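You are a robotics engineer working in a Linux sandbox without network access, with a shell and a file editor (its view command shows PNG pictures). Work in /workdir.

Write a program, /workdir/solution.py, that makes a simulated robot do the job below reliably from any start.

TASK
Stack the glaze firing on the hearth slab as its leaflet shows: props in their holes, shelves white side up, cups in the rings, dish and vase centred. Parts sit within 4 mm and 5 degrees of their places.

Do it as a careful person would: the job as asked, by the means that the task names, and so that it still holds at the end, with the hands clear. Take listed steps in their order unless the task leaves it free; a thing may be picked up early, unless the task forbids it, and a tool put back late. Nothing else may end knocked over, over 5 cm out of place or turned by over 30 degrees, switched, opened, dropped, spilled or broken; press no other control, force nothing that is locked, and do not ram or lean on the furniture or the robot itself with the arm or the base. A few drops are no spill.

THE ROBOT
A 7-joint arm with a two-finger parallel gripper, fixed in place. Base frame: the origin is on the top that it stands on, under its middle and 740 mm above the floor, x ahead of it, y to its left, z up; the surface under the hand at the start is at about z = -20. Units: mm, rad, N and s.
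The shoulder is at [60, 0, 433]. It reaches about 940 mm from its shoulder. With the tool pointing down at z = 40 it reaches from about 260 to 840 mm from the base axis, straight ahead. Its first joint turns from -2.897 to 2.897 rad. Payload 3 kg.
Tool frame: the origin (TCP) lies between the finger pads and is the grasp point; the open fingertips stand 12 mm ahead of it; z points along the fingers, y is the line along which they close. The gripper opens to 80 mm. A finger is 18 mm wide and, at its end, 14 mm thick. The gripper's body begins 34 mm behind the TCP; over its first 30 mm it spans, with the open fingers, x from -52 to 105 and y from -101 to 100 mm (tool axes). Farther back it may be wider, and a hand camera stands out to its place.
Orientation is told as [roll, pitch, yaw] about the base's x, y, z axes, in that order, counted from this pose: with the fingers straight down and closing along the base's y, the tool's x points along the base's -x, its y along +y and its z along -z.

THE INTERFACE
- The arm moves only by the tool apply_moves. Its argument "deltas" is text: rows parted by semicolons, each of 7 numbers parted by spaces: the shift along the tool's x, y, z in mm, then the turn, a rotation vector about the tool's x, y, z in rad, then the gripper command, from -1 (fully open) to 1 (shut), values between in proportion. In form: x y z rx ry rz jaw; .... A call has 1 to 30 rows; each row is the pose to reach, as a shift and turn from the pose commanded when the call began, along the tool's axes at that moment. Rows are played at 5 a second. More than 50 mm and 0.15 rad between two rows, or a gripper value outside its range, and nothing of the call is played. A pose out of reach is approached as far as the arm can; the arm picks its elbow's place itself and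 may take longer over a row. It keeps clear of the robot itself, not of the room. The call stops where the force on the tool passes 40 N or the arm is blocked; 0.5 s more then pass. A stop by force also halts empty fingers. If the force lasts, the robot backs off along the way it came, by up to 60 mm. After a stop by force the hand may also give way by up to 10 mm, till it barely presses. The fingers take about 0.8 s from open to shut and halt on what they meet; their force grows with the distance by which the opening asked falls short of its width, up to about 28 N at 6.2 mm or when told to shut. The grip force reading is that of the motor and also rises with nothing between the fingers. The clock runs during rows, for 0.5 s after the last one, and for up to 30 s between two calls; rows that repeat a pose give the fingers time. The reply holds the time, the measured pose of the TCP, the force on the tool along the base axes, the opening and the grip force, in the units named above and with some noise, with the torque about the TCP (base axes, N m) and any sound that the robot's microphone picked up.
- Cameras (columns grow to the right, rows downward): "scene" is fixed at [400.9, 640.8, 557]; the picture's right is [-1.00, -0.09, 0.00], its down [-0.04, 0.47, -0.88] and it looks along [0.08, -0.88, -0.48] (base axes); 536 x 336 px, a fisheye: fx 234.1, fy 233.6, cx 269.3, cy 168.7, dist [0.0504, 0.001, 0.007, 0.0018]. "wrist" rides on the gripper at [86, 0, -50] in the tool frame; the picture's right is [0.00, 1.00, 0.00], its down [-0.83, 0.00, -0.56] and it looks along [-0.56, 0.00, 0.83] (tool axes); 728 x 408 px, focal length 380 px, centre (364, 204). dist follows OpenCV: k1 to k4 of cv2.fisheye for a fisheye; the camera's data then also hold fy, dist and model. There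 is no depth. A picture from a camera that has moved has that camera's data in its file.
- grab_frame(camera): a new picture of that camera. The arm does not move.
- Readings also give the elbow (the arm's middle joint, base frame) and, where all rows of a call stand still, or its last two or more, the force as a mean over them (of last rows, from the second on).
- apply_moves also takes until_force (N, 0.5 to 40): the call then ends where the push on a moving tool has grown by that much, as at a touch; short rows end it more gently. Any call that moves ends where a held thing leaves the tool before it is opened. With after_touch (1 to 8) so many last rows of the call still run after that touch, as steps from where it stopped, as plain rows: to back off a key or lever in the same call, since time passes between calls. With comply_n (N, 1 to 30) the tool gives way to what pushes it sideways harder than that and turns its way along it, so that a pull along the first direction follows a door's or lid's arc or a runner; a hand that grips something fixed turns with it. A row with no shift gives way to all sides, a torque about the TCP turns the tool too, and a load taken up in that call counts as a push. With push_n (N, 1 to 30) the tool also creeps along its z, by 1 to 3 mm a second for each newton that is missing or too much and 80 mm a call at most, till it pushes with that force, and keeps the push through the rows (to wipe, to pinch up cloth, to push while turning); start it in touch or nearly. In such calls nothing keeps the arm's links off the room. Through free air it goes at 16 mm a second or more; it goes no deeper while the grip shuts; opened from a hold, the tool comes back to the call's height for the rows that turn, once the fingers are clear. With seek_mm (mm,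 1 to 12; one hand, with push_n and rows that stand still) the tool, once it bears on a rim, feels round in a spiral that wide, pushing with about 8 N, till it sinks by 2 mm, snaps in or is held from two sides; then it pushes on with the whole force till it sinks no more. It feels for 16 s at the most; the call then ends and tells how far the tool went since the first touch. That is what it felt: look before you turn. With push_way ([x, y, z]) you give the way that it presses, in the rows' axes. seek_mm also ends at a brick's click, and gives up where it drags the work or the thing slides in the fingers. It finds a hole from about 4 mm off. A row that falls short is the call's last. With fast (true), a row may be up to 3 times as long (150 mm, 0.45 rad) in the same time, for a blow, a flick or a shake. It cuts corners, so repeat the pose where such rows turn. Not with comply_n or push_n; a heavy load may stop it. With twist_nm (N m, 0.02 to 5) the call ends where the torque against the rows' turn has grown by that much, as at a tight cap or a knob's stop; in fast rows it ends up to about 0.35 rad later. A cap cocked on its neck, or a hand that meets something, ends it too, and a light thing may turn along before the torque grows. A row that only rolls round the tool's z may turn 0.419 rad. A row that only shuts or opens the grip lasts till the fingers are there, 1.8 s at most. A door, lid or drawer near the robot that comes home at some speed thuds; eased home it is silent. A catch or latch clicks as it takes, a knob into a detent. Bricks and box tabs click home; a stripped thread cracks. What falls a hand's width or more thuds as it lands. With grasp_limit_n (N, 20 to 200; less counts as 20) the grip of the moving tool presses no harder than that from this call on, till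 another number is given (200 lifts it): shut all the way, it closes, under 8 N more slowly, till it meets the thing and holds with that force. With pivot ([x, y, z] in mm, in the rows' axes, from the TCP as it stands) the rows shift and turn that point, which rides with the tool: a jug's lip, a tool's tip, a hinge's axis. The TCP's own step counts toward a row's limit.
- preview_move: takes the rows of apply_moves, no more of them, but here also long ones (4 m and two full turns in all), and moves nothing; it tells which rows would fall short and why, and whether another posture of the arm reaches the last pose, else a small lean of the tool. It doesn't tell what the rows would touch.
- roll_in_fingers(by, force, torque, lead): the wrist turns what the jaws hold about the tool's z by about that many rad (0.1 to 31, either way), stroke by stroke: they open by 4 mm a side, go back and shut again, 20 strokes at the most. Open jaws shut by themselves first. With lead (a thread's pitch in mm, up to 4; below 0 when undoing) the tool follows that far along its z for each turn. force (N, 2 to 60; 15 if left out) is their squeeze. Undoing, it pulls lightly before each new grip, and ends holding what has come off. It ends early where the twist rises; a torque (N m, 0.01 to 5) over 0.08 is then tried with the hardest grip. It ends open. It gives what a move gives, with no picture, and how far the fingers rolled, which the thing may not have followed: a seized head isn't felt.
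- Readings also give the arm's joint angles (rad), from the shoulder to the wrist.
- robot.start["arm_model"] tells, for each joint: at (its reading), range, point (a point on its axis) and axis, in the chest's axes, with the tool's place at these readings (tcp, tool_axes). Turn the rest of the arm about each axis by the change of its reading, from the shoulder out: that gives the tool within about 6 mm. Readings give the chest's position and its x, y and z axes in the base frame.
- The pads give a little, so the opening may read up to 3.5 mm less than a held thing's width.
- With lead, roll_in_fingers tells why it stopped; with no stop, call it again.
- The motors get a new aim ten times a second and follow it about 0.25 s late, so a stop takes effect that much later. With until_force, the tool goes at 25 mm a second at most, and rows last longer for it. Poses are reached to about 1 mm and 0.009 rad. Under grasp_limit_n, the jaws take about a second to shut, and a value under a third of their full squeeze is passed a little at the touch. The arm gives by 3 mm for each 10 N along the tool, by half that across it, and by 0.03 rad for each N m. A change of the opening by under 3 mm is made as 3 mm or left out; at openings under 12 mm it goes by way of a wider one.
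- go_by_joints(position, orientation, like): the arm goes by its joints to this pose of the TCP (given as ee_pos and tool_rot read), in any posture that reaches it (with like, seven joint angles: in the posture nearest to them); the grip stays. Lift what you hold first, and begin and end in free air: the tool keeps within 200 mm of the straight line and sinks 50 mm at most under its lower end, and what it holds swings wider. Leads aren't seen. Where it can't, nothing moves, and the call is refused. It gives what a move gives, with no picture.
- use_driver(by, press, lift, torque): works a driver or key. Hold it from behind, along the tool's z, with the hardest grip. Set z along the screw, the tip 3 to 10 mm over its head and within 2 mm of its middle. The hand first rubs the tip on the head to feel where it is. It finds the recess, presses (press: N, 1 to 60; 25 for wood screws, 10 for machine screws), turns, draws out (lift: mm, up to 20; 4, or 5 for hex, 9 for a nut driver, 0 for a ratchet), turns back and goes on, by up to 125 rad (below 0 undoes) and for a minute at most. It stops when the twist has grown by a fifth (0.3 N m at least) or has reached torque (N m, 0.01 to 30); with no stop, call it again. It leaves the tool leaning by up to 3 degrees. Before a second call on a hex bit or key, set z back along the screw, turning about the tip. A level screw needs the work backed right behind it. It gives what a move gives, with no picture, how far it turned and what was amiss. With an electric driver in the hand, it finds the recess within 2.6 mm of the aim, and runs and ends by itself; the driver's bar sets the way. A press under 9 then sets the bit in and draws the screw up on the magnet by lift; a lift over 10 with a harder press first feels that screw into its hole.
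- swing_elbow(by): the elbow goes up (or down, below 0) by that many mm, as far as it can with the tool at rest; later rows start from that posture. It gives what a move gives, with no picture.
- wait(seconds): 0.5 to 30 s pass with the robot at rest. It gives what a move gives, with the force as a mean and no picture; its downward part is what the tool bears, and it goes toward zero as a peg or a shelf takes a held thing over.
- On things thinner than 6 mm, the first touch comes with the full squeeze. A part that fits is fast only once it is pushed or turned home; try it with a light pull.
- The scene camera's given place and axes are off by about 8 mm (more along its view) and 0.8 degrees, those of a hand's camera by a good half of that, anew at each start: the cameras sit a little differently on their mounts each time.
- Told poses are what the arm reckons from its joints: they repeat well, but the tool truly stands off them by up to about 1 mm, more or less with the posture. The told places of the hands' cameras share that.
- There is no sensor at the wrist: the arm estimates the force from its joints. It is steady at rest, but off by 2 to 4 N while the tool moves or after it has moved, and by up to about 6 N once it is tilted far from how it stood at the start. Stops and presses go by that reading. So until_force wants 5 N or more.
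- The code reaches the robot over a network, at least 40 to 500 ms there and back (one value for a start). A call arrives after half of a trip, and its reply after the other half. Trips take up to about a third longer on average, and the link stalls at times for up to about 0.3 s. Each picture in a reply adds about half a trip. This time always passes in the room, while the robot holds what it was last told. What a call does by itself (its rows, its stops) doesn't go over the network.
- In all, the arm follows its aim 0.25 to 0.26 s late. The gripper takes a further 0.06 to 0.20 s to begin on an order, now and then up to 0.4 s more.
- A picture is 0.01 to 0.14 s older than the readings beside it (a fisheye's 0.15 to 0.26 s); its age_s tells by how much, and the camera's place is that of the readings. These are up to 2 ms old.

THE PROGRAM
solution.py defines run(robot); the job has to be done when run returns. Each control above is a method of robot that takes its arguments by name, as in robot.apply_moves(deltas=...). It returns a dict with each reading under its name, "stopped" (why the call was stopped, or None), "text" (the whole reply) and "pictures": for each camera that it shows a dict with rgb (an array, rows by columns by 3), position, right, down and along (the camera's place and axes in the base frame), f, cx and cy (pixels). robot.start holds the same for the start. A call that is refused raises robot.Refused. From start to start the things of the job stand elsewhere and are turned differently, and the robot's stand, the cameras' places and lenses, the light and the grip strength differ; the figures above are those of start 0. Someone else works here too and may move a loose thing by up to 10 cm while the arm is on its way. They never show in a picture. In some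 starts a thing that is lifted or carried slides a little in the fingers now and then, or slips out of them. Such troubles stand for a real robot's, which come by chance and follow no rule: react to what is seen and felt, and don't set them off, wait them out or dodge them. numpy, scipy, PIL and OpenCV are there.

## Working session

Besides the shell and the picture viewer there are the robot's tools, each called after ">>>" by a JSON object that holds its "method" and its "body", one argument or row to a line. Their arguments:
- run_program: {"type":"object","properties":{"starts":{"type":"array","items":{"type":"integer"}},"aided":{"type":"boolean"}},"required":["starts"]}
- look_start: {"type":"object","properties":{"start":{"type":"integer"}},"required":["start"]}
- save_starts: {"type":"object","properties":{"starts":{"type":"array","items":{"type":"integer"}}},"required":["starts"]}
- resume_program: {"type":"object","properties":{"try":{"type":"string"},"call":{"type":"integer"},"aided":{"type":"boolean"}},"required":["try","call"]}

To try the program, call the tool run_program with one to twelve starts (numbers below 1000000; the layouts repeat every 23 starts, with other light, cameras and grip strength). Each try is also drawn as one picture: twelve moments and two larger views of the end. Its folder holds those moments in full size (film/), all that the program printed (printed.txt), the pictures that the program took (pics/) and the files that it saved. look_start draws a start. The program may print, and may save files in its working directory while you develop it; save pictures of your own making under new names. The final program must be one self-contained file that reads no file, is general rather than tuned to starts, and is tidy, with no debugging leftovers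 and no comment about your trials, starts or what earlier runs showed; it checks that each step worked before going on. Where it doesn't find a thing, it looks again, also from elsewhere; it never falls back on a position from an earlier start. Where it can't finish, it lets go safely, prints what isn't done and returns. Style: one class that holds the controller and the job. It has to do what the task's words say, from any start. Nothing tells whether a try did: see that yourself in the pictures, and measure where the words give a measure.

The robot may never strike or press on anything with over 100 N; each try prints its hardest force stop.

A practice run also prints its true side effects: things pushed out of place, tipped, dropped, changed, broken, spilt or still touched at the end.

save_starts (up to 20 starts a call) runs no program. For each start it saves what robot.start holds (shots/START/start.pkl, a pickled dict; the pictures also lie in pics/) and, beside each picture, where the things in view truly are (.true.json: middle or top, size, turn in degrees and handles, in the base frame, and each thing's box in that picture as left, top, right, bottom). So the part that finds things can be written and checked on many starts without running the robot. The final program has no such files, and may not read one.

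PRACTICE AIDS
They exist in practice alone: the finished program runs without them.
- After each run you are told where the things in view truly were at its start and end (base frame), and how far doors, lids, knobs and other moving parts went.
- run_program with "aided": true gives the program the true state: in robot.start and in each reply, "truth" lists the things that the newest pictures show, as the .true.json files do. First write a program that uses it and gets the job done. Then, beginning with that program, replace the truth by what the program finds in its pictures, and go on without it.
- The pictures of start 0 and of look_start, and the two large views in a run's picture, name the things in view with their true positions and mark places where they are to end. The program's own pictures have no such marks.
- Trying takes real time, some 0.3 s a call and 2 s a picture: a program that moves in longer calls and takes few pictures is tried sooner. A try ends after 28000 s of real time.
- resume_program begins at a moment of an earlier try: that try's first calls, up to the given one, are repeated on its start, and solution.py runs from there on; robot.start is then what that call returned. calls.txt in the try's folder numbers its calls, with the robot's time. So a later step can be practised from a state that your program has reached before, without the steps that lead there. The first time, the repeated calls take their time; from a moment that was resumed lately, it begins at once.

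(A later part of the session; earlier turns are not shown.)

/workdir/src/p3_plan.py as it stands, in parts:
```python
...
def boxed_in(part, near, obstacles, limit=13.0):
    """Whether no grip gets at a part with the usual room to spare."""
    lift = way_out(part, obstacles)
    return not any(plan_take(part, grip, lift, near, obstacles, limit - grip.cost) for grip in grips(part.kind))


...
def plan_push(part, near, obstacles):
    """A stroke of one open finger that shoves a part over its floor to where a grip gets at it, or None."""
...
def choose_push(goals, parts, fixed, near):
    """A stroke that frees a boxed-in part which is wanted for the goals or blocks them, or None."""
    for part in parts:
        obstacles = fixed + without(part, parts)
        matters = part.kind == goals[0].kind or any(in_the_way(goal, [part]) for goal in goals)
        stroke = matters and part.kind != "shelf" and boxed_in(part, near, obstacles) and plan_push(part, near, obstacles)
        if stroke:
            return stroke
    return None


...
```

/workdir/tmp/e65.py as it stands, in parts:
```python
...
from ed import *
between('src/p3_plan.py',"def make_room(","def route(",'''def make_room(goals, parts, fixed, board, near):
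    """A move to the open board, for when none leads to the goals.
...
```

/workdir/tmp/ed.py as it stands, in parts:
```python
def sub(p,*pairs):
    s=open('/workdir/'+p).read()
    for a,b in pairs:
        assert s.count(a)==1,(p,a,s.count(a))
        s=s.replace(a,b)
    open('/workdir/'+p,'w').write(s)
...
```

```bash
cd /workdir; head -c 29000 src/p4_ctrl.py
```

```text
# ---------------------------------------------------------------- the controller and the job

# The leaflet's steps: the kind of part, its tier, the places on that tier and their height over the slab.
CENTRE = np.zeros((1, 3))
LEAFLET = [("tall", 0, HOLES, 35.0), ("cup", 0, RINGS, 20.5), ("shelf", 0, CENTRE, 75.0),
           ("short", 1, HOLES, 102.5), ("dish", 1, CENTRE, 95.0), ("shelf", 1, CENTRE, 130.0),
           ("vase", 2, CENTRE, 176.0)]

# Views in the board's frame: a target, the way to look, the distance and the axis that lies across the picture.
SLAB_VIEWS = [((0, 0, 17), (-0.6, -0.2, -1), 260, 1), ((0, 0, 17), (0, -0.6, -1), 220, 0),
              ((0, 0, 17), (0.6, 0, -1), 240, 1), ((0, 0, 17), (0, 0.5, -1), 200, 0)]
BENCH_VIEWS = ([((x, 45, 0), (0, 0.3, -1), 360, 0) for x in (-340, -120, 100, 370)]
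               + [((340, -80, 0), (-0.3, 0, -1), 330, 1), ((230, 30, 0), (0.7, 0, -1), 320, 1)]
               + [((x, -115, 0), (0, 0.1, -1), 360, 0) for x in (340, 130, -100, -330)]
               + [((x, -35, 0), (0, -0.35, -1), 360, 0) for x in (-330, -100, 130, 340)])
NOOK_VIEWS = ([((400, y, 0), (-0.35, 0, -1), 330, 1) for y in (-100, 100)]
              + [((x, 110, 0), (0.45, 0, -1), 330, 1) for x in (260, 60, -140, -340)]
              + [((x, -40, 0), (-0.5, 0, -1), 380, 1) for x in (-400, -200, 0, 200)])
SAFE_Z, PARTS_TOP, SEATED, MOVES, SETBACKS = 350.0, 85.0, 2.4, 40, 14
FOLLOWED = 0.6  # the share of the stack's offset that a part follows, so that the pegs' play does not add up


def name_of(thing):
    return thing.kind + " prop" * (thing.kind in PROPS)


class Setback(Exception):
    """A step did not work; the job goes on after a fresh look at the spot named."""

    def __init__(self, why, spot=None):
        super().__init__(why)
        self.spot = spot


class Stuck(Exception):
    """The job cannot go on."""


class KilnStacker:
    def __init__(self, robot):
        self.robot = robot
        self.opening, self.load, self.held_width, self.hung = 80.0, None, 0.0, UP
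        self.board = self.slab = self.reference = None
        self.mount = np.zeros(7)
        self.parts = []
        self.steps = [Record(kind=kind, tier=tier, spot=spot, height=height, part=None)
                      for kind, tier, spots, height in LEAFLET for spot in spots]
        self.note(robot.start)

    # ------------------------------------------------------------ what is known

    def note(self, reply):
        self.q = np.array(reply["joint angles"], float)
        self.tool = body("tool", reply["ee_pos"], Rotation.from_euler("xyz", reply["tool_rot"]).as_matrix() @ TOOL_DOWN)
        self.width, self.stopped = reply["gripper_width"], reply.get("stopped")

    def placed(self):
        return [step.part for step in self.steps if step.part]

    def fixed(self):
        return furniture(self.board, self.slab) + self.placed()

    def obstacles(self, but=None):
        return [thing for thing in self.fixed() + self.parts if thing is not but]

    def cover(self):
        return hand_balls(self.width, self.load)

    def ceiling(self):
        """The space in which loose parts may stand."""
        return block(self.board, [-480, -260, -60], [500, 180, PARTS_TOP])

    def support(self, tier):
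        return ([self.slab] + [step.part for step in self.steps if step.kind == "shelf"])[tier]

    def goal_of(self, step):
        support = self.support(step.tier) or self.slab
        R = rot(2, np.arctan2(support.R[1, 0], support.R[0, 0]))
        return body(step.kind, [*(support.pos + R @ step.spot)[:2], SLAB_Z + step.height], R)

    def open_steps(self):
        """The places of the first of the leaflet's steps that is not done."""
        undone = [step for step in self.steps if not step.part]
        return [step for step in undone if (step.kind, step.tier) == (undone[0].kind, undone[0].tier)]

    def top_steps(self):
        """The steps that are done and not covered by a shelf."""
        done = [step for step in self.steps if step.part]
        covered = [step.tier for step in done if step.kind == "shelf"]
        return [step for step in done if step.tier not in covered or (step.kind, step.tier) == ("shelf", covered[-1])]

    def missing(self):
        known = [part.kind for part in self.placed() + self.parts]
        return {kind: count - known.count(kind) for kind, count in COUNTS.items() if count > known.count(kind)}

    # ------------------------------------------------------------ moving

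    def moved(self, reply):
        """Takes in a motion's reply, and tells of a load that has left the fingers."""
        self.note(reply)
        if self.load and self.width < self.held_width - 6:
            name, self.load = name_of(self.load), None
            raise Setback(f"the {name} slipped out of the fingers", self.tool.pos * [1, 1, 0])

    def play(self, rows, **options):
        """Plays rows of a pose and an opening."""
        text = []
        for pose, opening in rows:
            step = relative(self.tool, pose)
            text.append(" ".join(f"{value:.4f}" for value in (*step.pos, *turn_of(step.R), 1 - opening / 40)))
        self.opening = rows[-1][1]
        self.moved(self.robot.apply_moves(deltas=";".join(text), **options))

    def glide(self, *poses, step=20.0, **options):
        """Moves the tool through poses along straight lines; False if it was stopped."""
        rows, last = [], self.tool
        for pose in poses:
            twist = turn_of(last.R.T @ pose.R)
            count = int(max(norm(pose.pos - last.pos) / step, norm(twist) / 0.08)) + 1
            rows += [(body("tool", last.pos + share * (pose.pos - last.pos), last.R @ turn(share * twist)),
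                      self.opening) for share in np.linspace(0, 1, count + 1)[1:]]
            last = pose
        for first in range(0, len(rows), 30):
            self.play(rows[first:first + 30], **options)
            if self.stopped:
                return False
        return True

    def set_fingers(self, *openings):
        self.play([(self.tool, float(np.clip(opening, 0, 80))) for opening in openings])

    def swing(self, goal, depth=0):
        """One straight motion of the joints, in halves where the arm would not go it at once."""
        tools = tool_at(np.linspace(self.q, goal, 9))
        straight = np.linspace(tools.pos[0], tools.pos[-1], 9)
        if norm(tools.pos - straight).max() < 120 and tools.pos[:, 2].min() > straight[:, 2].min() - 35:
            try:
                orientation = Rotation.from_matrix(tools.R[-1] @ TOOL_DOWN).as_euler("xyz")
                self.moved(self.robot.go_by_joints(position=tools.pos[-1].tolist(), orientation=orientation.tolist(),
                                                   like=goal.tolist()))
                return not self.stopped and np.abs(self.q - goal).max() < 0.35
            except self.robot.Refused:
                if depth > 2:
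                    return self.glide(*[body("tool", p, R) for p, R in zip(tools.pos[1:], tools.R[1:])])
        return self.swing((self.q + goal) / 2, depth + 1) and self.swing(goal, depth + 1)

    def travel(self, goal):
        """Goes to a posture by a way that keeps clear of everything known; False if it doesn't get there."""
        if np.abs(goal - self.q).max() < 0.02:
            return True
        way = route(self.q, goal, self.cover(), self.obstacles(), self.ceiling())
        return way is not None and all(self.swing(q) for q in way)

    def rise(self):
        """Lifts the hand over the parts, if that is free."""
        up = shifted(self.tool, np.linspace(0, 1, 6)[:, None] * np.clip(220 - self.tool.pos[2], 0, 120) * UP)
        room = gap(up.pos, up.R, self.cover(), self.obstacles())
        if room.min() >= min(room[0] - 1, 8) and norm(up.pos[-1] - up.pos[0]) > 5:
            self.glide(body("tool", up.pos[-1], up.R), until_force=15)

    # ------------------------------------------------------------ looking

    def picture(self, told=None):
        if told is None:
            self.moved(self.robot.wait(seconds=0.5))
            told = self.robot.grab_frame(camera="wrist")["pictures"]["wrist"]
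        return develop(Record(rgb=told["rgb"], tool=body("tool", self.tool.pos, told_axes(told)), width=self.width,
                              f=told["f"], centre=np.array([told["cx"], told["cy"]]) - 0.5))

    def look_from(self, spots):
        """Pictures of places, each given in the board's frame by a target, a direction and a distance."""
        if self.opening < 75:
            self.set_fingers(80)
        views = []
        for target, direction, reach, wide in spots:
            options = viewpoints(to_world(self.board, target), self.board.R @ direction, reach,
                                 None if wide is None else self.board.R[:, wide], self.q, self.cover(),
                                 self.obstacles() + [self.ceiling()])
            if any(self.travel(q) for q in options[:3]):
                views.append(self.picture())
        return views

    def look_round(self, spot, reach=290):
        """Pictures of a spot from three sides."""
        directions = 0.5 * heading(np.arctan2(spot[1], spot[0]) + np.radians([-85, 0, 85])) - UP
        return self.look_from([(to_local(self.board, spot), d @ self.board.R, reach, None) for d in directions])

    def find_slab(self):
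        """Looks round from a safe height till the slab shows."""
        found = spot_slab(self.picture(self.robot.start["pictures"]["wrist"]), self.mount)
        self.glide(shifted(self.tool, max(SAFE_Z - self.tool.pos[2], 0) * UP), step=40)
        first = last = np.arctan2(self.tool.pos[1], self.tool.pos[0])
        yaw = 0.0
        for radius, aside in itertools.product((400, 520), np.radians([0, 35, -35, 70, -70, 110, -110])):
            if found:
                break
            bearing = np.clip(first + aside, -1.6, 2.4)
            shares = np.linspace(0, 1, int(abs(bearing - last) / 0.3) + 2)[1:]
            self.glide(*[body("tool", radius * heading(last + share * (bearing - last)) + SAFE_Z * UP,
                              rot(2, yaw + share * (bearing - yaw)) @ TOOL_DOWN) for share in shares], step=45)
            last = yaw = bearing
            found = spot_slab(self.picture(), self.mount)
        if not found:
            raise Stuck("the hearth slab is nowhere in sight")
        self.slab, self.board = found, body("board", found.pos * [1, 1, 0], found.R)

    def calibrate(self):
        """Measures the camera's mount on the slab; gives the pictures taken, which show the whole bench."""
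        for _ in range(3):
            self.parts = racked_shelves(self.board)
            close = self.look_from(SLAB_VIEWS)
            slab = next(filter(None, (spot_slab(view, self.mount) for view in close[::-1])), self.slab)
            rough = fit(slab, close, self.mount, [], (10, 10, 0.05, 0.001, 0.001, 0.003), (12, 8, 5, 3),
                        mount_slack=(8, 8, 10, 0.003, 0.003, 0.003, 0.3))
            self.slab, self.board = rough.thing, body("board", rough.thing.pos * [1, 1, 0], rough.thing.R)
            views = self.look_from(BENCH_VIEWS)
            fine = fit(rough.thing, close + views, rough.mount, self.parts, (10, 10, 0.05, 0.001, 0.001, 0.03),
                       (6, 4, 2.5, 1.5, 1), mount_slack=(8, 8, 10, 0.012, 0.012, 0.012, 2))
            if fine.share > 0.7:
                self.slab, self.mount, self.parts = fine.thing, fine.mount, []
                self.board = body("board", self.slab.pos * [1, 1, 0], self.slab.R)
                self.reference = slab_shade(close + views, self.mount, self.fixed())
                return views
        raise Stuck("the camera could not be calibrated on the slab")

    def match(self, thing, views, slack):
        """A known thing's fit to pictures, within a slack about its known pose."""
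        others = [other for other in self.obstacles(thing)
                  if thing is not self.slab or other.kind != "block" or other.name != "slab"]
        others += [carried(views[0].tool, self.load)] if self.load else []
        return fit(thing, views, self.mount, others, slack, (4, 2.5, 1.5))

    def stands(self, thing, views):
        """Whether pictures show a known thing in its known place; None if they show too little of it."""
        views = close_to(thing, views)
        rise = 2 if thing.kind == "shelf" and len(views) > 1 else 0.2
        result = self.match(thing, views, (2, 2, rise, 0.015, 0.015, 0.02))
        return None if result.count < 40 else bool(result.share > 0.55 and in_place(result.thing, thing))

    def aligned(self, view):
        """A picture with its place corrected by the slab, where that shows."""
        result = self.match(self.slab, [view], (2, 2, 0.1, 0.0005, 0.0005, 0.002))
        if result.count < 18 or result.share < 0.8 or not close_to(self.slab, [view]):
            return view
        return Record(**{**vars(view), "tool": shifted(view.tool, self.slab.pos - result.thing.pos)})

    def check_slab(self, views):
        """Follows the slab, if it has been shifted."""
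        if self.stands(self.slab, views) is not False:
            return
        guesses = [self.slab, *filter(None, (spot_slab(view, self.mount) for view in views))]
        others = self.placed() + self.parts
        result = max((fit(guess, views, self.mount, others, (8, 8, 0.05, 0.001, 0.001, 0.06), (12, 8, 4, 2.5, 1.5))
                      for guess in guesses), key=lambda entry: entry.met.sum())
        if result.count > 60 and result.share > 0.65:
            self.slab = result.thing

    def remeasure(self, part, views):
        """A part as pictures show it now: as it was if they agree or show too little of it, None if it has gone."""
        if part.sure and self.stands(part, views) is not False:
            return part
        others, views = self.obstacles(part), close_to(part, views)
        if part.kind == "shelf":
            result = refind_shelf(part, views, self.mount, others)
        else:
            result = best_fit([part], views, self.mount, others, part.kind)
        if result.count < 40:
            return doubted(part)
        if result.share < 0.55:
            return None
        return measured(result, others) if len(result.edges) > 1 else doubted(part)

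    def take_stock(self, views):
        """Brings what is known of the slab, the stack and the loose parts up to date with new pictures."""
        self.check_slab(views)
        views = [self.aligned(view) for view in views]
        for step in self.top_steps():
            if step.part and self.stands(step.part, views) is False:
                for other in self.steps:
                    if other.part and (other is step or (step.kind == "shelf" and other.tier > step.tier)):
                        self.parts.append(doubted(other.part))
                        other.part = None
        for part in list(self.parts):
            now = self.remeasure(part, views)
            self.parts = [other for other in self.parts if other is not part] + ([now] if now else [])
        if "shelf" in self.missing():
            self.parts += find_shelves(views, self.mount, self.obstacles(), self.reference, self.board,
                                       self.missing()["shelf"])
        if set(self.missing()) - {"shelf"}:
            self.parts += find_parts(views, self.mount, self.obstacles(), self.reference,
                                     search_places(self.board, self.obstacles()), self.missing())
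        for step in self.steps:
            if not step.part and self.support(step.tier):
                step.part = next((part for part in self.parts if part.sure and in_place(part, self.goal_of(step))),
                                 None)
                self.parts = [part for part in self.parts if part is not step.part]

    def search(self, views):
        """Takes stock, and looks again from elsewhere for parts that are missing or were poorly seen."""
        self.take_stock(views)
        for spots in (NOOK_VIEWS, BENCH_VIEWS) if len(views) > 6 else (BENCH_VIEWS, NOOK_VIEWS):
            if self.missing():
                self.take_stock(self.look_from(spots))
        for spot in [part.pos for part in self.parts if not part.sure]:
            if any(not part.sure and norm(part.pos - spot) < 20 for part in self.parts):
                self.take_stock(self.look_round(spot))

    # ------------------------------------------------------------ handling

    def sighted_shift(self, part):
        """How far a part that is about to be taken lies from where it is expected; None if it isn't there."""
        result = self.match(part, [self.picture()], (1, 1, 0.1, 0.005, 0.005, 0.005))
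        shift = result.thing.pos - part.pos
        if result.count < 15:
            return np.zeros(3)
        return shift if result.share > 0.45 and norm(shift) < 4 else None

    def take(self, move):
        """Grasps a part and lifts it off its place."""
        stand, part, name = move.take, move.part, name_of(move.part)
        self.set_fingers(stand.opening)
        if not self.travel(stand.q_back):
            raise Setback(f"the arm did not get to the {name}", part.pos)
        shift = self.sighted_shift(part)
        if shift is None:
            raise Setback(f"the {name} is not where it was", part.pos)
        tool = shifted(stand.tool, shift * (part.kind != "shelf"))
        if not self.glide(backed(tool, STAND_OFF - 10), tool, step=6, until_force=14):
            trouble = f"the hand met something on its way to the {name}"
        elif self.sighted_shift(part) is None:
            trouble = f"the {name} is not between the fingers"
        else:
            slowly = np.arange(stand.opening - 4, move.grip.width, -4) if stand.opening > move.grip.width + 30 else []
            self.set_fingers(*slowly, 0)
            trouble = None if -5 < self.width - move.grip.width < 3 else f"the fingers did not close well on the {name}"
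        if trouble:
            self.set_fingers(stand.opening)
            self.glide(backed(tool, STAND_OFF))
            raise Setback(trouble, part.pos)
        self.parts = [other for other in self.parts if other is not part]
        self.load = relative(self.tool, shifted(stand.part, tool.pos - stand.tool.pos))
        self.load.pos[1] = 0.0  # the fingers centre what they close on
        self.held_width, self.hung = self.width, -self.tool.R[2]
        self.glide(shifted(tool, 0.2 * stand.lift), step=4)
        self.glide(shifted(tool, stand.lift), step=14)

    def check_load(self, view):
        """Measures how the load sits in the fingers, where it may have slid."""
        seen = carried(view.tool, self.load), view, self.mount, self.obstacles()
        if self.load.kind == "shelf":
            self.load = relative(view.tool, fit_held_shelf(*seen, self.hung))
        else:
            self.load = relative(view.tool, fit_held(*seen, (self.hung, -view.tool.R[2])))

    def stack_shift(self, view, spot):
        """How far a spot on top of the stack seems to lie off its known place; None if the stack isn't there."""
        things = [step.part for step in self.top_steps() if step.kind in ("shelf", *PROPS)]
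        things += [] if any(thing.kind == "shelf" for thing in things) else [self.slab]
        fits = [(thing, self.match(thing, [view], (1, 1, 0.2, 0.001, 0.001, 0.008))) for thing in things]
        fits = [(thing, result) for thing, result in fits if result.count >= 15]
        if sum(result.count for _, result in fits) > 80 and max(result.share for _, result in fits) < 0.35:
            return None
        total, weights = np.zeros(3), 10.0
        for thing, result in fits:
            shift = to_world(result.thing, to_local(thing, spot)) - spot
            weight = result.met.sum() * (result.share > 0.6) * (norm(shift) < 3.5)
            total, weights = total + weight * shift, weights + weight
        return total * [1, 1, 0] / weights

    def touch_down(self, tool, way):
        """Lowers the load from just above till it touches; gives how far short of the tool's pose that was."""
        self.glide(shifted(tool, 7 * way), shifted(tool, -1.5 * way), step=1.5, until_force=8)
        return (self.tool.pos - tool.pos) @ way

    def feel_for_hole(self, tool, early):
        """Sets a prop down at spots along the way it may have slid, till its peg sinks; False if it never does."""
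        along, best = unit(np.cross(tool.R[:, 1], UP)), tool
        for offset in (4.5, -4.5, 9, -9):
            self.glide(shifted(self.tool, 5 * UP), step=5)
            spot = shifted(tool, offset * along + max(early - 6, 0) * UP)
            self.glide(shifted(spot, 10 * UP), step=5, until_force=10)
            height = self.touch_down(spot, UP) + max(early - 6, 0)
            if height < max(SEATED, early - 2.8):
                return True
            if height > early + 2.8:
                self.glide(shifted(self.tool, 5 * UP), shifted(best, (height + 5) * UP), step=5)
                return self.touch_down(shifted(best, early * UP), UP) < 1.5
        return False

    def lower(self, stand, onto_stack):
        """Brings the load down on its place, by sight and then by touch; tells what kept it from there, or None."""
        if not self.travel(stand.q_up):
            return "way"
        way = unit(stand.lift)
        for high in (True, False):
            view = self.picture()
            self.check_load(view)
            shift = self.stack_shift(view, stand.part.pos) if onto_stack else np.zeros(3)
            tool = carried(shifted(stand.part, 0 if shift is None else FOLLOWED * shift), inverse(self.load, "tool"))
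            if shift is None:
                trouble = "stack"
            elif norm(tool.pos - stand.tool.pos) > 7 or norm(turn_of(tool.R @ stand.tool.R.T)) > 0.1:
                trouble = "grip"
            elif high:
                free = self.glide(shifted(tool, 0.8 * stand.lift), shifted(tool, 10 * way), step=6, until_force=12)
                trouble = None if free else "touch"
            else:
                early = self.touch_down(tool, way)
                pegged = onto_stack and self.load.kind in PROPS
                seated = (early < SEATED or self.feel_for_hole(tool, early)) if pegged else early < 7
                trouble = None if seated else "touch"
            if trouble:
                sunk = max((stand.tool.pos + stand.lift - self.tool.pos) @ way, 0)
                self.glide(shifted(self.tool, sunk * way), step=10)
                return trouble
        return None

    def release(self, opening):
        """Opens the fingers, slowly where the load sinks with them, and backs away."""
        steps = np.arange(self.width + 3.5, opening - 2, 3.5) if self.load.kind == "shelf" else []
        self.load = None
        self.set_fingers(*steps, opening)
        tool = self.tool
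        self.glide(backed(tool, 20), step=8)
        self.glide(backed(tool, STAND_OFF))

    def stand_for(self, place):
        """How to set the load down at a place, as it now sits in the fingers."""
        grip = Record(tool=inverse(self.load, "tool"), width=self.held_width)
        return plan_put(place, grip, self.q, self.obstacles())

    def put(self, move, onto_stack):
        """Sets the load at its goal; where that fails, somewhere from where it can be taken anew."""
        stand, goal = move.put, move.goal
        for _ in range(4):
            trouble = self.lower(stand, onto_stack)
            if not trouble:
                return self.release(stand.opening)
            stand = trouble != "stack" and self.stand_for(goal)
            if not stand:
                break
        if goal.kind == "shelf":
            askew = [body("shelf", goal.pos + PEG * UP, rot(2, angle * DEG) @ goal.R) for angle in (7, -7, 14, -14)]
            places = askew * (trouble != "stack") + [move.part]
        else:
            places = [move.part, *itertools.chain(*resting_places(goal.kind, self.board, self.obstacles()))]
        for place in places:
            stand = self.stand_for(place)
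            if stand and not self.lower(stand, False):
                self.release(stand.opening)
                self.parts.append(doubted(place))
                raise Setback(f"the {name_of(goal)} would not go to its place", goal.pos)
        raise Stuck(f"there is no way to set the {name_of(goal)} down")

    def push(self, stroke):
        """Shoves a part out of a place where no grip gets at it."""
        self.set_fingers(stroke.opening)
        if self.travel(stroke.q_back) and self.sighted_shift(stroke.part) is not None:
            if self.glide(backed(stroke.tool, STAND_OFF - 10), stroke.tool, step=6, until_force=10):
                self.glide(shifted(stroke.tool, stroke.lift), step=4, until_force=7)
                self.glide(stroke.tool, step=8)
            self.glide(backed(stroke.tool, STAND_OFF))
        raise Setback(f"the {name_of(stroke.part)} had to be pushed out", stroke.part.pos + stroke.lift)

    def confirm(self, step):
        """Whether one picture shows a part in its place, and its neighbours still in theirs."""
        views = [self.aligned(self.picture())]
        return self.stands(step.part, views) and all(self.stands(other.part, views) is not False
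                                                     for other in self.top_steps() if other is not step)

    def let_go(self):
        """Lowers what the hand still holds till it touches, and leaves it there."""
        self.glide(shifted(self.tool, -300 * UP), step=5, until_force=8)
        self.release(self.width + 20)

    # ------------------------------------------------------------ the job

    def inspect_stack(self):
        top = max([SLAB_Z] + [part.pos[2] for part in self.placed()])
        self.search(self.look_round(np.r_[self.slab.pos[:2], top], 270))

    def early_move(self):
        """Before the stack is begun, a move that brings a part out from where the stack would box it in."""
        for part in self.parts if not self.placed() else []:
            before = itertools.takewhile(lambda step: step.kind != part.kind, self.steps)
            stack = [self.goal_of(step) for step in before]
            if part.kind != "shelf" and stack and norm((part.pos - self.slab.pos)[:2]) < 230:
                if boxed_in(part, self.q, self.fixed() + stack + racked_shelves(self.board)[:1], 9):
                    move = plan_detour(part, [], self.board, self.q, self.obstacles(part))
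                    if move:
                        return move
        return None

    def advance(self):
        """Makes one move toward the next of the leaflet's steps."""
        steps = self.open_steps()
        goals = [self.goal_of(step) for step in steps]
        scene = self.parts, self.fixed(), self.board, self.q
        move = self.early_move() or choose_move(goals, *scene) or make_room(goals, *scene)
        if not move:
            stroke = choose_push(goals, self.parts, self.fixed(), self.q)
            if stroke:
                self.push(stroke)
            spot = next((part.pos for part in self.parts if part.kind == steps[0].kind), None)
            raise Setback(f"there is no way to bring a {name_of(steps[0])} to its place", spot)
        step = next((step for step, goal in zip(steps, goals) if goal is move.goal), None)
        self.take(move)
        self.put(move, step is not None)
        part = doubted(move.goal)
        if not step:
            self.parts.append(part)
            return self.search(self.look_round(part.pos))
        step.part = part
        following = self.open_steps()
        if part.kind == "shelf" or not following or following[0].kind == "shelf" or not self.confirm(step):
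            self.inspect_stack()

    def stack(self):
        self.find_slab()
        self.search(self.calibrate())
        setbacks, doubt = 0, None
        for _ in range(MOVES):
            try:
                if doubt:
                    self.rise()
                    self.search(self.look_from(BENCH_VIEWS) if doubt.spot is None else self.look_round(doubt.spot, 320))
                    doubt = None
                if not self.open_steps():
                    return
                self.advance()
            except Setback as setback:
                print(f"Looking again: {setback}.")
                setbacks, doubt = setbacks + 1, setback
                if setbacks > SETBACKS:
                    break
        raise Stuck("too many tries went wrong")

    def run(self):
        try:
            self.stack()
            print("The firing is stacked.")
        except (Stuck, self.robot.Refused) as reason:
            undone = [name_of(step) for step in self.steps if not step.part]
            print(f"Stopped: {reason}. Not in place: {', '.join(undone)}.")
            with contextlib.suppress(Setback, self.robot.Refused):
                if self.load:
                    self.let_go()
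```

```bash
cd /workdir; tail -c +29001 src/p4_ctrl.py; cat src/p5_run.py; cat tmp/dev_run.py; cat tmp/dev_lib.py
```

```text
def run(robot):
    KilnStacker(robot).run()


def run(robot):
    k=Dev(Spy(robot))
    try: k.run()
    except Exception:
        log(traceback.format_exc());print(traceback.format_exc()[-600:])
    print('t',k.robot.last['t'],'calls',k.robot.calls,'cpu %.0f'%time.process_time())

import pickle,time,os,traceback
np.set_printoptions(precision=2,suppress=True,linewidth=200)
LOG=open('log.txt','w')
def log(*a):
    print(*a,file=LOG,flush=True)
def tkind(t):
    n=t['name']
    if n=='kiln shelf': return 'shelf'
    if n=='hearth slab': return 'slab'
    if 'prop' in n: return n.split()[0]
    if 'glazed' in n: return n.split()[-1]
class Spy:
    def __init__(s,r): s.r=r;s.start=r.start;s.Refused=r.Refused;s.last=r.start;s.truth=r.start.get('truth');s.calls=0
    def done(s,name,o,extra=''):
        s.calls+=1;s.last=o
        log('      #%d t%.1f %s'%(s.calls,o['t'],name),np.array(o['ee_pos']),'w%.1f'%o['gripper_width'],'F',np.array(o['ft_force']),o.get('stopped') or '',extra,o.get('sound') or '');return o
    def go_by_joints(s,**k):
        try: o=s.r.go_by_joints(**k);return s.done('joints',o,'dq%.2f'%np.abs(np.array(o['joint angles'])-k['like']).max())
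        except s.r.Refused as e: log('      REFUSED',np.array(s.last['joint angles']),np.array(k['like']),str(e)[:150]);raise
    def apply_moves(s,**k): return s.done('moves%d'%(k['deltas'].count(';')+1),s.r.apply_moves(**k))
    def wait(s,**k): return s.done('wait',s.r.wait(**k))
    def grab_frame(s,**k):
        o=s.r.grab_frame(**k);s.calls+=1;s.truth=o.get('truth');return o
def show(x):
    if isinstance(x,Record) and hasattr(x,'pos'): return '%s%s%s'%(x.kind,np.round(x.pos,1),np.round(x.R[:,2],2))
    if isinstance(x,Record) and hasattr(x,'grip'): return 'move %s -> %s cost %.1f lean %.0f'%(show(x.part),show(x.goal),x.cost,np.degrees(tilt_of(-x.grip.tool.R[:,2])))
    if isinstance(x,Record) and hasattr(x,'share'): return 'fit %s n%d s%.2f'%(show(x.thing),x.count,x.share)
    if isinstance(x,Record) and hasattr(x,'rgb'): return 'v%d'%x.n
    if isinstance(x,Record) and hasattr(x,'q_back'): return 'stand %s q%s open%.0f'%(show(x.tool),x.q,x.opening)
    if isinstance(x,Record): return 'rec'
    if isinstance(x,(list,tuple)) and x and isinstance(x[0],Record): return '['+' '.join(map(show,x))+']'
    if isinstance(x,(list,tuple)) and len(x)>3: return '[..%d]'%len(x)
    return str(x).replace('\n','')[:80]
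class Dev(KilnStacker):
    n=0;depth=0;k=0
    def picture(s,told=None):
        v=super().picture(told)
        pickle.dump(dict(rgb=v.rgb,pos=v.tool.pos,R=v.tool.R,width=v.width,truth=s.robot.truth,t=s.robot.last['t'],f=v.f,state=s.state()),open('v%03d.pkl'%s.n,'wb'));v.n=s.n;s.n+=1
        log('      pic v%d'%v.n)
        return v
    def state(s): return {k:v for k,v in s.__dict__.items() if k not in('robot','depth')}
    def err(s,p):
        T=[t for t in s.robot.truth or [] if tkind(t)==p.kind]
        if not T: return '?'
        t=min(T,key=lambda t:norm(np.array(t['centre'])-p.pos));d=p.pos-t['centre']
        return str(np.round(d,1))+'t%d'%t['tilt'] if norm(d)<40 else '?'
    def advance(s):
        pickle.dump(s.state(),open('state%d.pkl'%s.robot.calls,'wb'));log('STATE',s.robot.calls,'cpu %.0f'%time.process_time())
        if s.robot.calls>800: raise Stuck('dev limit')
        super().advance()
    def take_stock(s,views):
        super().take_stock(views)
        log('   stock slab',show(s.slab),'placed',[(p.kind,s.err(p)) for p in s.placed()],'missing',s.missing())
        for p in s.parts: log('     ',show(p),'s%.2f'%getattr(p,'share',0),getattr(p,'sure',None),s.err(p))
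    def check_load(s,view):
        a=s.load;r=super().check_load(view)
        if s.load: log('   load',show(s.load),'change',np.round(pose_error(a,s.load),3),'err',s.err(carried(view.tool,s.load)))
        return r
def traced(name):
    f=getattr(Dev,name)
    def g(s,*a,**k):
        log(' '*s.depth+'>',name,*map(show,a));s.depth+=1
        try: r=f(s,*a,**k)
        except Exception as e: log(' '*s.depth+'!',name,repr(e));raise
        finally: s.depth-=1
        if r is not None: log(' '*s.depth+'<',name,show(r))
        return r
    setattr(Dev,name,g)
for name in 'touch_down feel_for_hole find_slab calibrate look_round search sighted_shift take stack_shift lower release put confirm let_go inspect_stack rise'.split():
    if hasattr(Dev,name): traced(name)
def traced_fn(name):
    f=globals()[name]
    def g(*a,**k):
        t=time.process_time();r=f(*a,**k);log('    .',name,show(r),'%.1fs'%(time.process_time()-t));return r
    globals()[name]=g
for name in 'choose_move make_room fit_held fit_held_shelf'.split(): traced_fn(name)
_m=Dev.match
def _match(s,thing,*a,**k):
    r=_m(s,thing,*a,**k)
    if r.count: log('    . match',thing.kind,np.round(r.thing.pos-thing.pos,1),'n%d s%.2f'%(r.count,r.share),s.err(r.thing))
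    return r
Dev.match=_match
```

```bash
cd /workdir; python3 - <<'E'
import sys; sys.path.insert(0,'tmp')
from ed import sub
sub('src/p3_plan.py',('''        stroke = matters and part.kind != "shelf" and boxed_in(part, near, obstacles) and plan_push(part, near, obstacles)
        if stroke:
            return stroke
''','''        if matters and part.kind != "shelf" and boxed_in(part, near, obstacles):
            stroke = plan_push(part, near, obstacles)
            if stroke:
                return stroke
'''))
E
awk 'length>120{print FILENAME": "FNR": "length}' src/*; cat src/p2_vision.py
```

```text
# ---------------------------------------------------------------- seeing

# An edge shows either as a step between two tones or as a thin dark line.
STEP, LINE = 0, 1


def camera_of(view, mount):
    """A picture's camera, with the mount's error: a shift, a turn and a change of focal length."""
    return body("camera", to_world(view.tool, CAMERA_AT + mount[:3]), view.tool.R @ CAMERA_AXES @ turn(mount[3:6]),
                f=view.f + mount[6], centre=view.centre)


def project(camera, points):
    p = to_local(camera, points)
    return np.where(p[..., 2:] > 15, p[..., :2] / np.maximum(p[..., 2:], 15) * camera.f + camera.centre, -1e4)


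def in_frame(camera, pixels, border=2):
    return (np.abs(pixels - camera.centre) < camera.centre - border).all(-1)


def sample(image, pixels):
    pixels = pixels.astype(np.float32)
    return cv2.remap(image, pixels[..., 0], pixels[..., 1], cv2.INTER_LINEAR, borderMode=cv2.BORDER_REPLICATE)


def fingers(view):
    """The fingers as they stood in a picture, as blocks."""
    half = view.width / 2
    return [block(view.tool, [-x, min(a, b), low], [x, max(a, b), high], "finger")
            for x, thick, low, high in ((10, 16, -8, 13), (11, 22, -20, 3), (12, 28, -40, -10))
            for a, b in ((half - 1.5, half + thick), (1.5 - half, -half - thick))]


def prisms(thing):
    """A thing as convex pieces: pairs of parallel faces, given by normals, middles and half gaps."""
    if thing.kind == "block":
        return [(np.eye(3), np.zeros(3), thing.half)]
    if thing.kind == "shelf":
        return [(np.vstack([heading(np.arange(3) * 60 * DEG), UP]), np.zeros(4), np.r_[[SHELF_FLAT] * 3, SHELF_HALF])]
    half = HALF[thing.kind]
    pieces = {"tall": [(4 - half, half - 4, 13.5), (-half, half, 5)], "cup": [(-half, half, 22)],
              "short": [(4 - half, half - 4, 13.5), (-half, half, 5)], "dish": [(-half, half, 28.5)],
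              "vase": [(-half, 12, 27), (12, half, 18)]}[thing.kind]
    normals = np.vstack([heading(np.arange(4) * 45 * DEG), UP])
    return [(normals, np.r_[np.zeros(4), (low + high) / 2], np.r_[[radius] * 4, (high - low) / 2])
            for low, high, radius in pieces]


def first_hit(origin, rays, things, grow=0.0):
    """How many lengths each ray goes before it meets one of the things, and which that is (-1: none)."""
    lengths, which = np.full(rays.shape[:-1], np.inf), np.full(rays.shape[:-1], -1)
    for index, thing in enumerate(things):
        more = grow if thing.kind != "block" or thing.name == "finger" else 0
        for normals, middles, halves in prisms(thing):
            slope = np.moveaxis(rays @ (thing.R @ normals.T), -1, 0) + 1e-9
            shape = (-1,) + (1,) * (rays.ndim - 1)
            centre = (middles - normals @ to_local(thing, origin)).reshape(shape) / slope
            spread = (halves + more).reshape(shape) / np.abs(slope)
            enter, leave = (centre - spread).max(0), (centre + spread).min(0)
            hit = (enter < leave) & (enter > 0) & (enter < lengths)
            lengths[hit], which[hit] = enter[hit], index
    return lengths, which


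def in_sight(view, camera, points, others, grow=1.5):
    rays = points - camera.pos
    lengths, _ = first_hit(camera.pos, rays, others + fingers(view), grow)
    return in_frame(camera, project(camera, points)) & (lengths > 1 - 1.5 / norm(rays))


def circle(centre, radius, count):
    """Points on a level circle and its directions there."""
    angles = np.arange(count) * 2 * np.pi / count
    return centre + radius * heading(angles), heading(angles + np.pi / 2)


def segment(a, b, count):
    return a + np.linspace(0.06, 0.94, count)[:, None] * (b - a), np.tile(unit(b - a), (count, 1))


def slab_marks():
    return ([(*circle(centre, RING_RADIUS, 28), LINE) for centre in RINGS]
            + [(*circle(centre, HOLE_RADIUS, 14), STEP) for centre in HOLES]
            + [(*segment(a, b, 14), STEP) for a, b in zip(SLAB_CORNERS, np.roll(SLAB_CORNERS, 1, 0))])


def shelf_marks(eye):
    """A shelf's contour, coat and holes as seen from a point; from close by its edge, also its creases."""
    marks, top, close = [], SHELF_HALF * UP, norm(eye) < 170 and abs(eye[2]) < 12
    for angle in np.arange(6) * 60 * DEG:
        a, b = heading(angle + np.array([-30, 30]) * DEG) / 0.866
        faces_eye, next_faces_eye = heading(angle + np.array([0, 60]) * DEG) @ eye > SHELF_FLAT
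        for face in (top, -top):
            if faces_eye if close else faces_eye != ((eye - face) @ face > 0):
                marks.append((*segment(SHELF_FLAT * a + face, SHELF_FLAT * b + face, 70 if close else 18), STEP))
        if eye[2] > SHELF_HALF and not close:
            marks.append((*segment(COAT_FLAT * a + top, COAT_FLAT * b + top, 12), STEP))
        if faces_eye != next_faces_eye or (close and faces_eye):
            marks.append((*segment(SHELF_FLAT * b - 0.7 * top, SHELF_FLAT * b + 0.7 * top, 20 if close else 4), STEP))
    if abs(eye[2]) > 0.25 * norm(eye):
        marks += [(*circle(hole + np.sign(eye[2]) * top, SHELF_HOLE, 12), STEP) for hole in HOLES]
    return marks


@functools.lru_cache(None)
def section(kind):
    """A round part's cross-section, less a thin skin, at four cells a mm."""
    half = np.vstack([PROFILES[kind], [0, PROFILES[kind][-1, 1]]])
    corners = ((np.vstack([half, half[::-1] * [-1, 1]]) + 50) * 4).round().astype(np.int32)
    return cv2.erode(cv2.fillPoly(np.zeros((400, 400), np.uint8), [corners], 1), np.ones((3, 3)))


def inside(kind, points):
    cells = np.clip((np.stack([points[..., 2], norm(points[..., :2])]) + 50) * 4 + 0.5, 0, 399).astype(int)
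    return section(kind)[cells[0], cells[1]] > 0


def round_marks(kind, eye):
    """The contour of a round part as seen from a point, and its rims."""
    profile, bearing, away = PROFILES[kind], np.arctan2(eye[1], eye[0]), max(np.hypot(*eye[:2]), 1e-3)
    normals = unit(np.diff(profile, axis=0))[:, ::-1] * [1, -1]
    swing = normals[:, 0] * away
    bias = normals[:, 1] * (eye[2] - profile[:-1, 1]) - normals[:, 0] * profile[:-1, 0]
    marks = []
    for j in np.flatnonzero(np.abs(bias) < np.abs(swing)):
        count = int(norm(profile[j + 1] - profile[j]) / 3.2)
        for angle in bearing + np.array([1, -1]) * np.arccos(-bias[j] / swing[j]):
            marks.append(segment(*(profile[j:j + 2, :1] * heading(angle) + profile[j:j + 2, 1:] * UP), count))
    for j in range(1, len(profile) - 1):
        points, directions = circle(profile[j, 1] * UP, profile[j, 0], int(profile[j, 0] * 2.2))
        facing = np.cos(np.arctan2(points[:, 1], points[:, 0]) - bearing)
        front = facing[:, None] * swing[j - 1:j + 1] > -bias[j - 1:j + 1]
        keep = front.any(1) if j in RIMS[kind] else front[:, 0] != front[:, 1]
        marks.append((points[keep], directions[keep]))
    points, directions = (np.vstack(column) for column in zip(*marks))
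    steps = unit(eye - points)[:, None] * np.arange(1.5, 80, 1.5)[:, None]
    shown = ~inside(kind, points[:, None] + steps).any(1)
    return [(points[shown], directions[shown], STEP)]


def outline(thing, camera):
    """The edges that a camera should see of a thing: points and directions in its axes, and their types."""
    eye = to_local(thing, camera.pos)
    if thing.kind in PROFILES:
        marks = round_marks(thing.kind, eye)
    else:
        marks = shelf_marks(eye) if thing.kind == "shelf" else slab_marks()
    points, directions, types = zip(*marks)
    return np.vstack(points), np.vstack(directions), np.repeat(types, [len(p) for p in points])


def find_edges(view, camera, thing, others, reach):
    """Looks across a thing's expected edges, so many mm to both sides, for the edges in a picture."""
    points, directions, types = outline(thing, camera)
    world = to_world(thing, points)
    seen = in_sight(view, camera, world, others)
    if seen.sum() < 6:
        return None
    points, world, types = points[seen], world[seen], types[seen]
    pixels = project(camera, world)
    along = unit(project(camera, world + 0.1 * directions[seen] @ thing.R.T) - pixels)
    across = along[:, ::-1] * [1, -1]
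    scale = camera.f / np.median(to_local(camera, world)[:, 2])
    span = max(reach * scale, 2.0)
    offsets = np.arange(-np.ceil(span) - 2, np.ceil(span) + 2.1, 0.5)
    line = pixels[:, None] + offsets[:, None] * across[:, None]
    tone, light = (np.mean([sample(image, line + side * along[:, None]) for side in (-1.3, 0, 1.3)], 0)
                   for image in (view.tone, view.light))
    grey, lines = tone[..., 0], (types == LINE)[:, None]
    dip = 0.6 * np.minimum(grey[:, :-8], grey[:, 8:]) + 0.2 * (grey[:, :-8] + grey[:, 8:]) - grey[:, 4:-4]
    response, true_response = (np.where(lines, dip, norm(p[:, 6:-2] - p[:, 2:-6])) for p in (tone, light))
    offsets, rows = offsets[4:-4], np.arange(len(points))
    peaks = (response[:, 1:-1] >= response[:, :-2]) & (response[:, 1:-1] > response[:, 2:])
    merit = peaks * np.sqrt(np.maximum(response[:, 1:-1], 0)) * np.exp(-0.7 * (offsets[1:-1] / span) ** 2)
    best = merit.argmax(1) + 1
    weight = np.clip(response[rows, best] / view.grain - 2.5, 0, 2.5) / 2.5 * (merit.max(1) > 0)
    about = np.clip(best[:, None] + np.arange(-2, 3), 1, len(offsets) - 2)
    best = about[rows, true_response[rows[:, None], about].argmax(1)]
    before, peak, after = (true_response[rows, best + k] for k in (-1, 0, 1))
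    offset = offsets[best] + 0.25 * np.clip((after - before) / np.maximum(2 * peak - before - after, 1e-6), -1, 1)
    return Record(view=view, points=points, across=across, pixels=pixels + offset[:, None] * across, scale=scale,
                  weight=weight)


def fit(thing, views, mount, others, slack, reaches, frame=None, mount_slack=None):
    """Moves a thing, and the camera's mount if it is given slack, till its edges lie on those seen.

    `slack` tells how far it may shift along and turn about each axis of `frame` (the base's axes through its
    middle, if none is given). The result holds the thing, the mount, how many edge points were in sight and
    the share of them that was met.
    """
    frame = frame or body("frame", thing.pos, np.eye(3))
    local = relative(frame, thing)
    slack = np.array(slack if mount_slack is None else [*slack, *mount_slack], float)

    def apply(x):
        x = x * slack
        moved = carried(frame, carried(body("change", x[:3], turn(x[3:6])), local))
        return moved, mount if mount_slack is None else mount + x[6:]

    def misses(x, found):
        moved, mounted = apply(x)
        return np.concatenate([((project(camera_of(e.view, mounted), to_world(moved, e.points)) - e.pixels)
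                                * e.across).sum(1) for e in found])

    x, met, found = np.zeros(len(slack)), np.zeros(0), []
    for reach in reaches:
        moved, mounted = apply(x)
        found = [find_edges(view, camera_of(view, mounted), moved, others, reach) for view in views]
        found = [edges for edges in found if edges]
        if not found:
            break
        weight = np.concatenate([edges.weight for edges in found])
        scale = np.concatenate([np.full(len(edges.points), edges.scale) for edges in found])
        miss = misses(x, found)
        J = np.array([misses(x + 1e-3 * e, found) - miss for e in np.eye(len(x))]).T / 1e-3
        change = np.zeros(len(x))
        for soft in (0.6, 0.4, 0.25, 0.2, 0.2):
            width = np.maximum(soft * reach * scale, 0.6)
            w = weight / (1 + ((miss + J @ change) / width) ** 2) ** 2 / (1 + width ** 2)
            change = -np.linalg.solve(J.T @ (J * w[:, None]) + np.eye(len(x)), J.T @ (w * miss) + x)
        x += change
        met = weight * (np.abs(miss + J @ change) < np.maximum(min(0.6, 0.5 * reach) * scale, 1.0))
    moved, mounted = apply(x)
    return Record(thing=moved, mount=mounted, count=len(met), share=met.mean() if len(met) else 0.0, edges=found,
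                  met=met)


def develop(view):
    """Adds a picture's tones, in which edges are found, their grain, and its light, in which they are measured."""
    view.light = cv2.GaussianBlur((view.rgb.astype(np.float32) / 64) ** 2.2, (0, 0), 0.6)
    rgb = np.sqrt(cv2.GaussianBlur(view.rgb.astype(np.float32), (0, 0), 0.6) + 4)
    view.tone = rgb @ np.array([[1 / 3, 1 / 3, 1 / 3], [0.9, 0, -0.9], [-0.45, 0.9, -0.45]], np.float32).T
    view.grain = max(np.percentile(norm(view.tone[::3, 2:] - view.tone[::3, :-2]), 35), 0.03)
    return view


def spot_slab(view, mount):
    """The slab's pose as its rings and holes show in one picture, or None."""
    camera, pitch = camera_of(view, mount), 2.0
    grey = view.tone[..., 0] ** 2
    dark = np.minimum(1 - grey / cv2.morphologyEx(grey, cv2.MORPH_CLOSE, np.ones((25, 25))), 0.25)
    ticks = np.arange(-300, 301) * pitch
    middle = camera.pos + 200 * camera.R[:, 2]
    plane = np.stack(np.broadcast_arrays(middle[0] + ticks, middle[1] + ticks[:, None], SLAB_Z), -1)
    plan = sample(cv2.GaussianBlur(dark, (0, 0), 1), project(camera, plane)) * in_sight(view, camera, plane, [], 5)
    plan = cv2.GaussianBlur(plan, (0, 0), 0.8) + 0.01 * np.random.default_rng(0).random(plan.shape, np.float32)
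    patch = plane[262:339, 262:339] - plane[300, 300]
    best = (0.4, None, None)
    for yaw in np.arange(0, 120, 4) * DEG:
        p = (patch @ rot(2, yaw))[..., None, :]
        marks = (0.6 * np.exp(-((norm(p - RINGS) - RING_RADIUS) / 3.5) ** 2) + (norm(p - HOLES) < 7.5)).sum(-1)
        scores = cv2.matchTemplate(plan, marks.astype(np.float32), cv2.TM_CCOEFF_NORMED)
        _, score, _, (column, row) = cv2.minMaxLoc(scores)
        best = max(best, (score, plane[row + 38, column + 38], yaw), key=lambda entry: entry[0])
    if best[1] is None:
        return None
    fits = [fit(body("slab", best[1], rot(2, best[2] + third * 120 * DEG)), [view], mount, [],
                (10, 10, 15, 0.02, 0.02, 0.1), (5, 3, 2, 1.5)) for third in range(3)]
    found = max(fits, key=lambda f: f.met.sum())
    if found.share < 0.5 or found.count < 90:
        return None
    yaw = np.arctan2(found.thing.R[1, 0], found.thing.R[0, 0])
    return body("slab", [*found.thing.pos[:2], SLAB_Z], rot(2, yaw))
```

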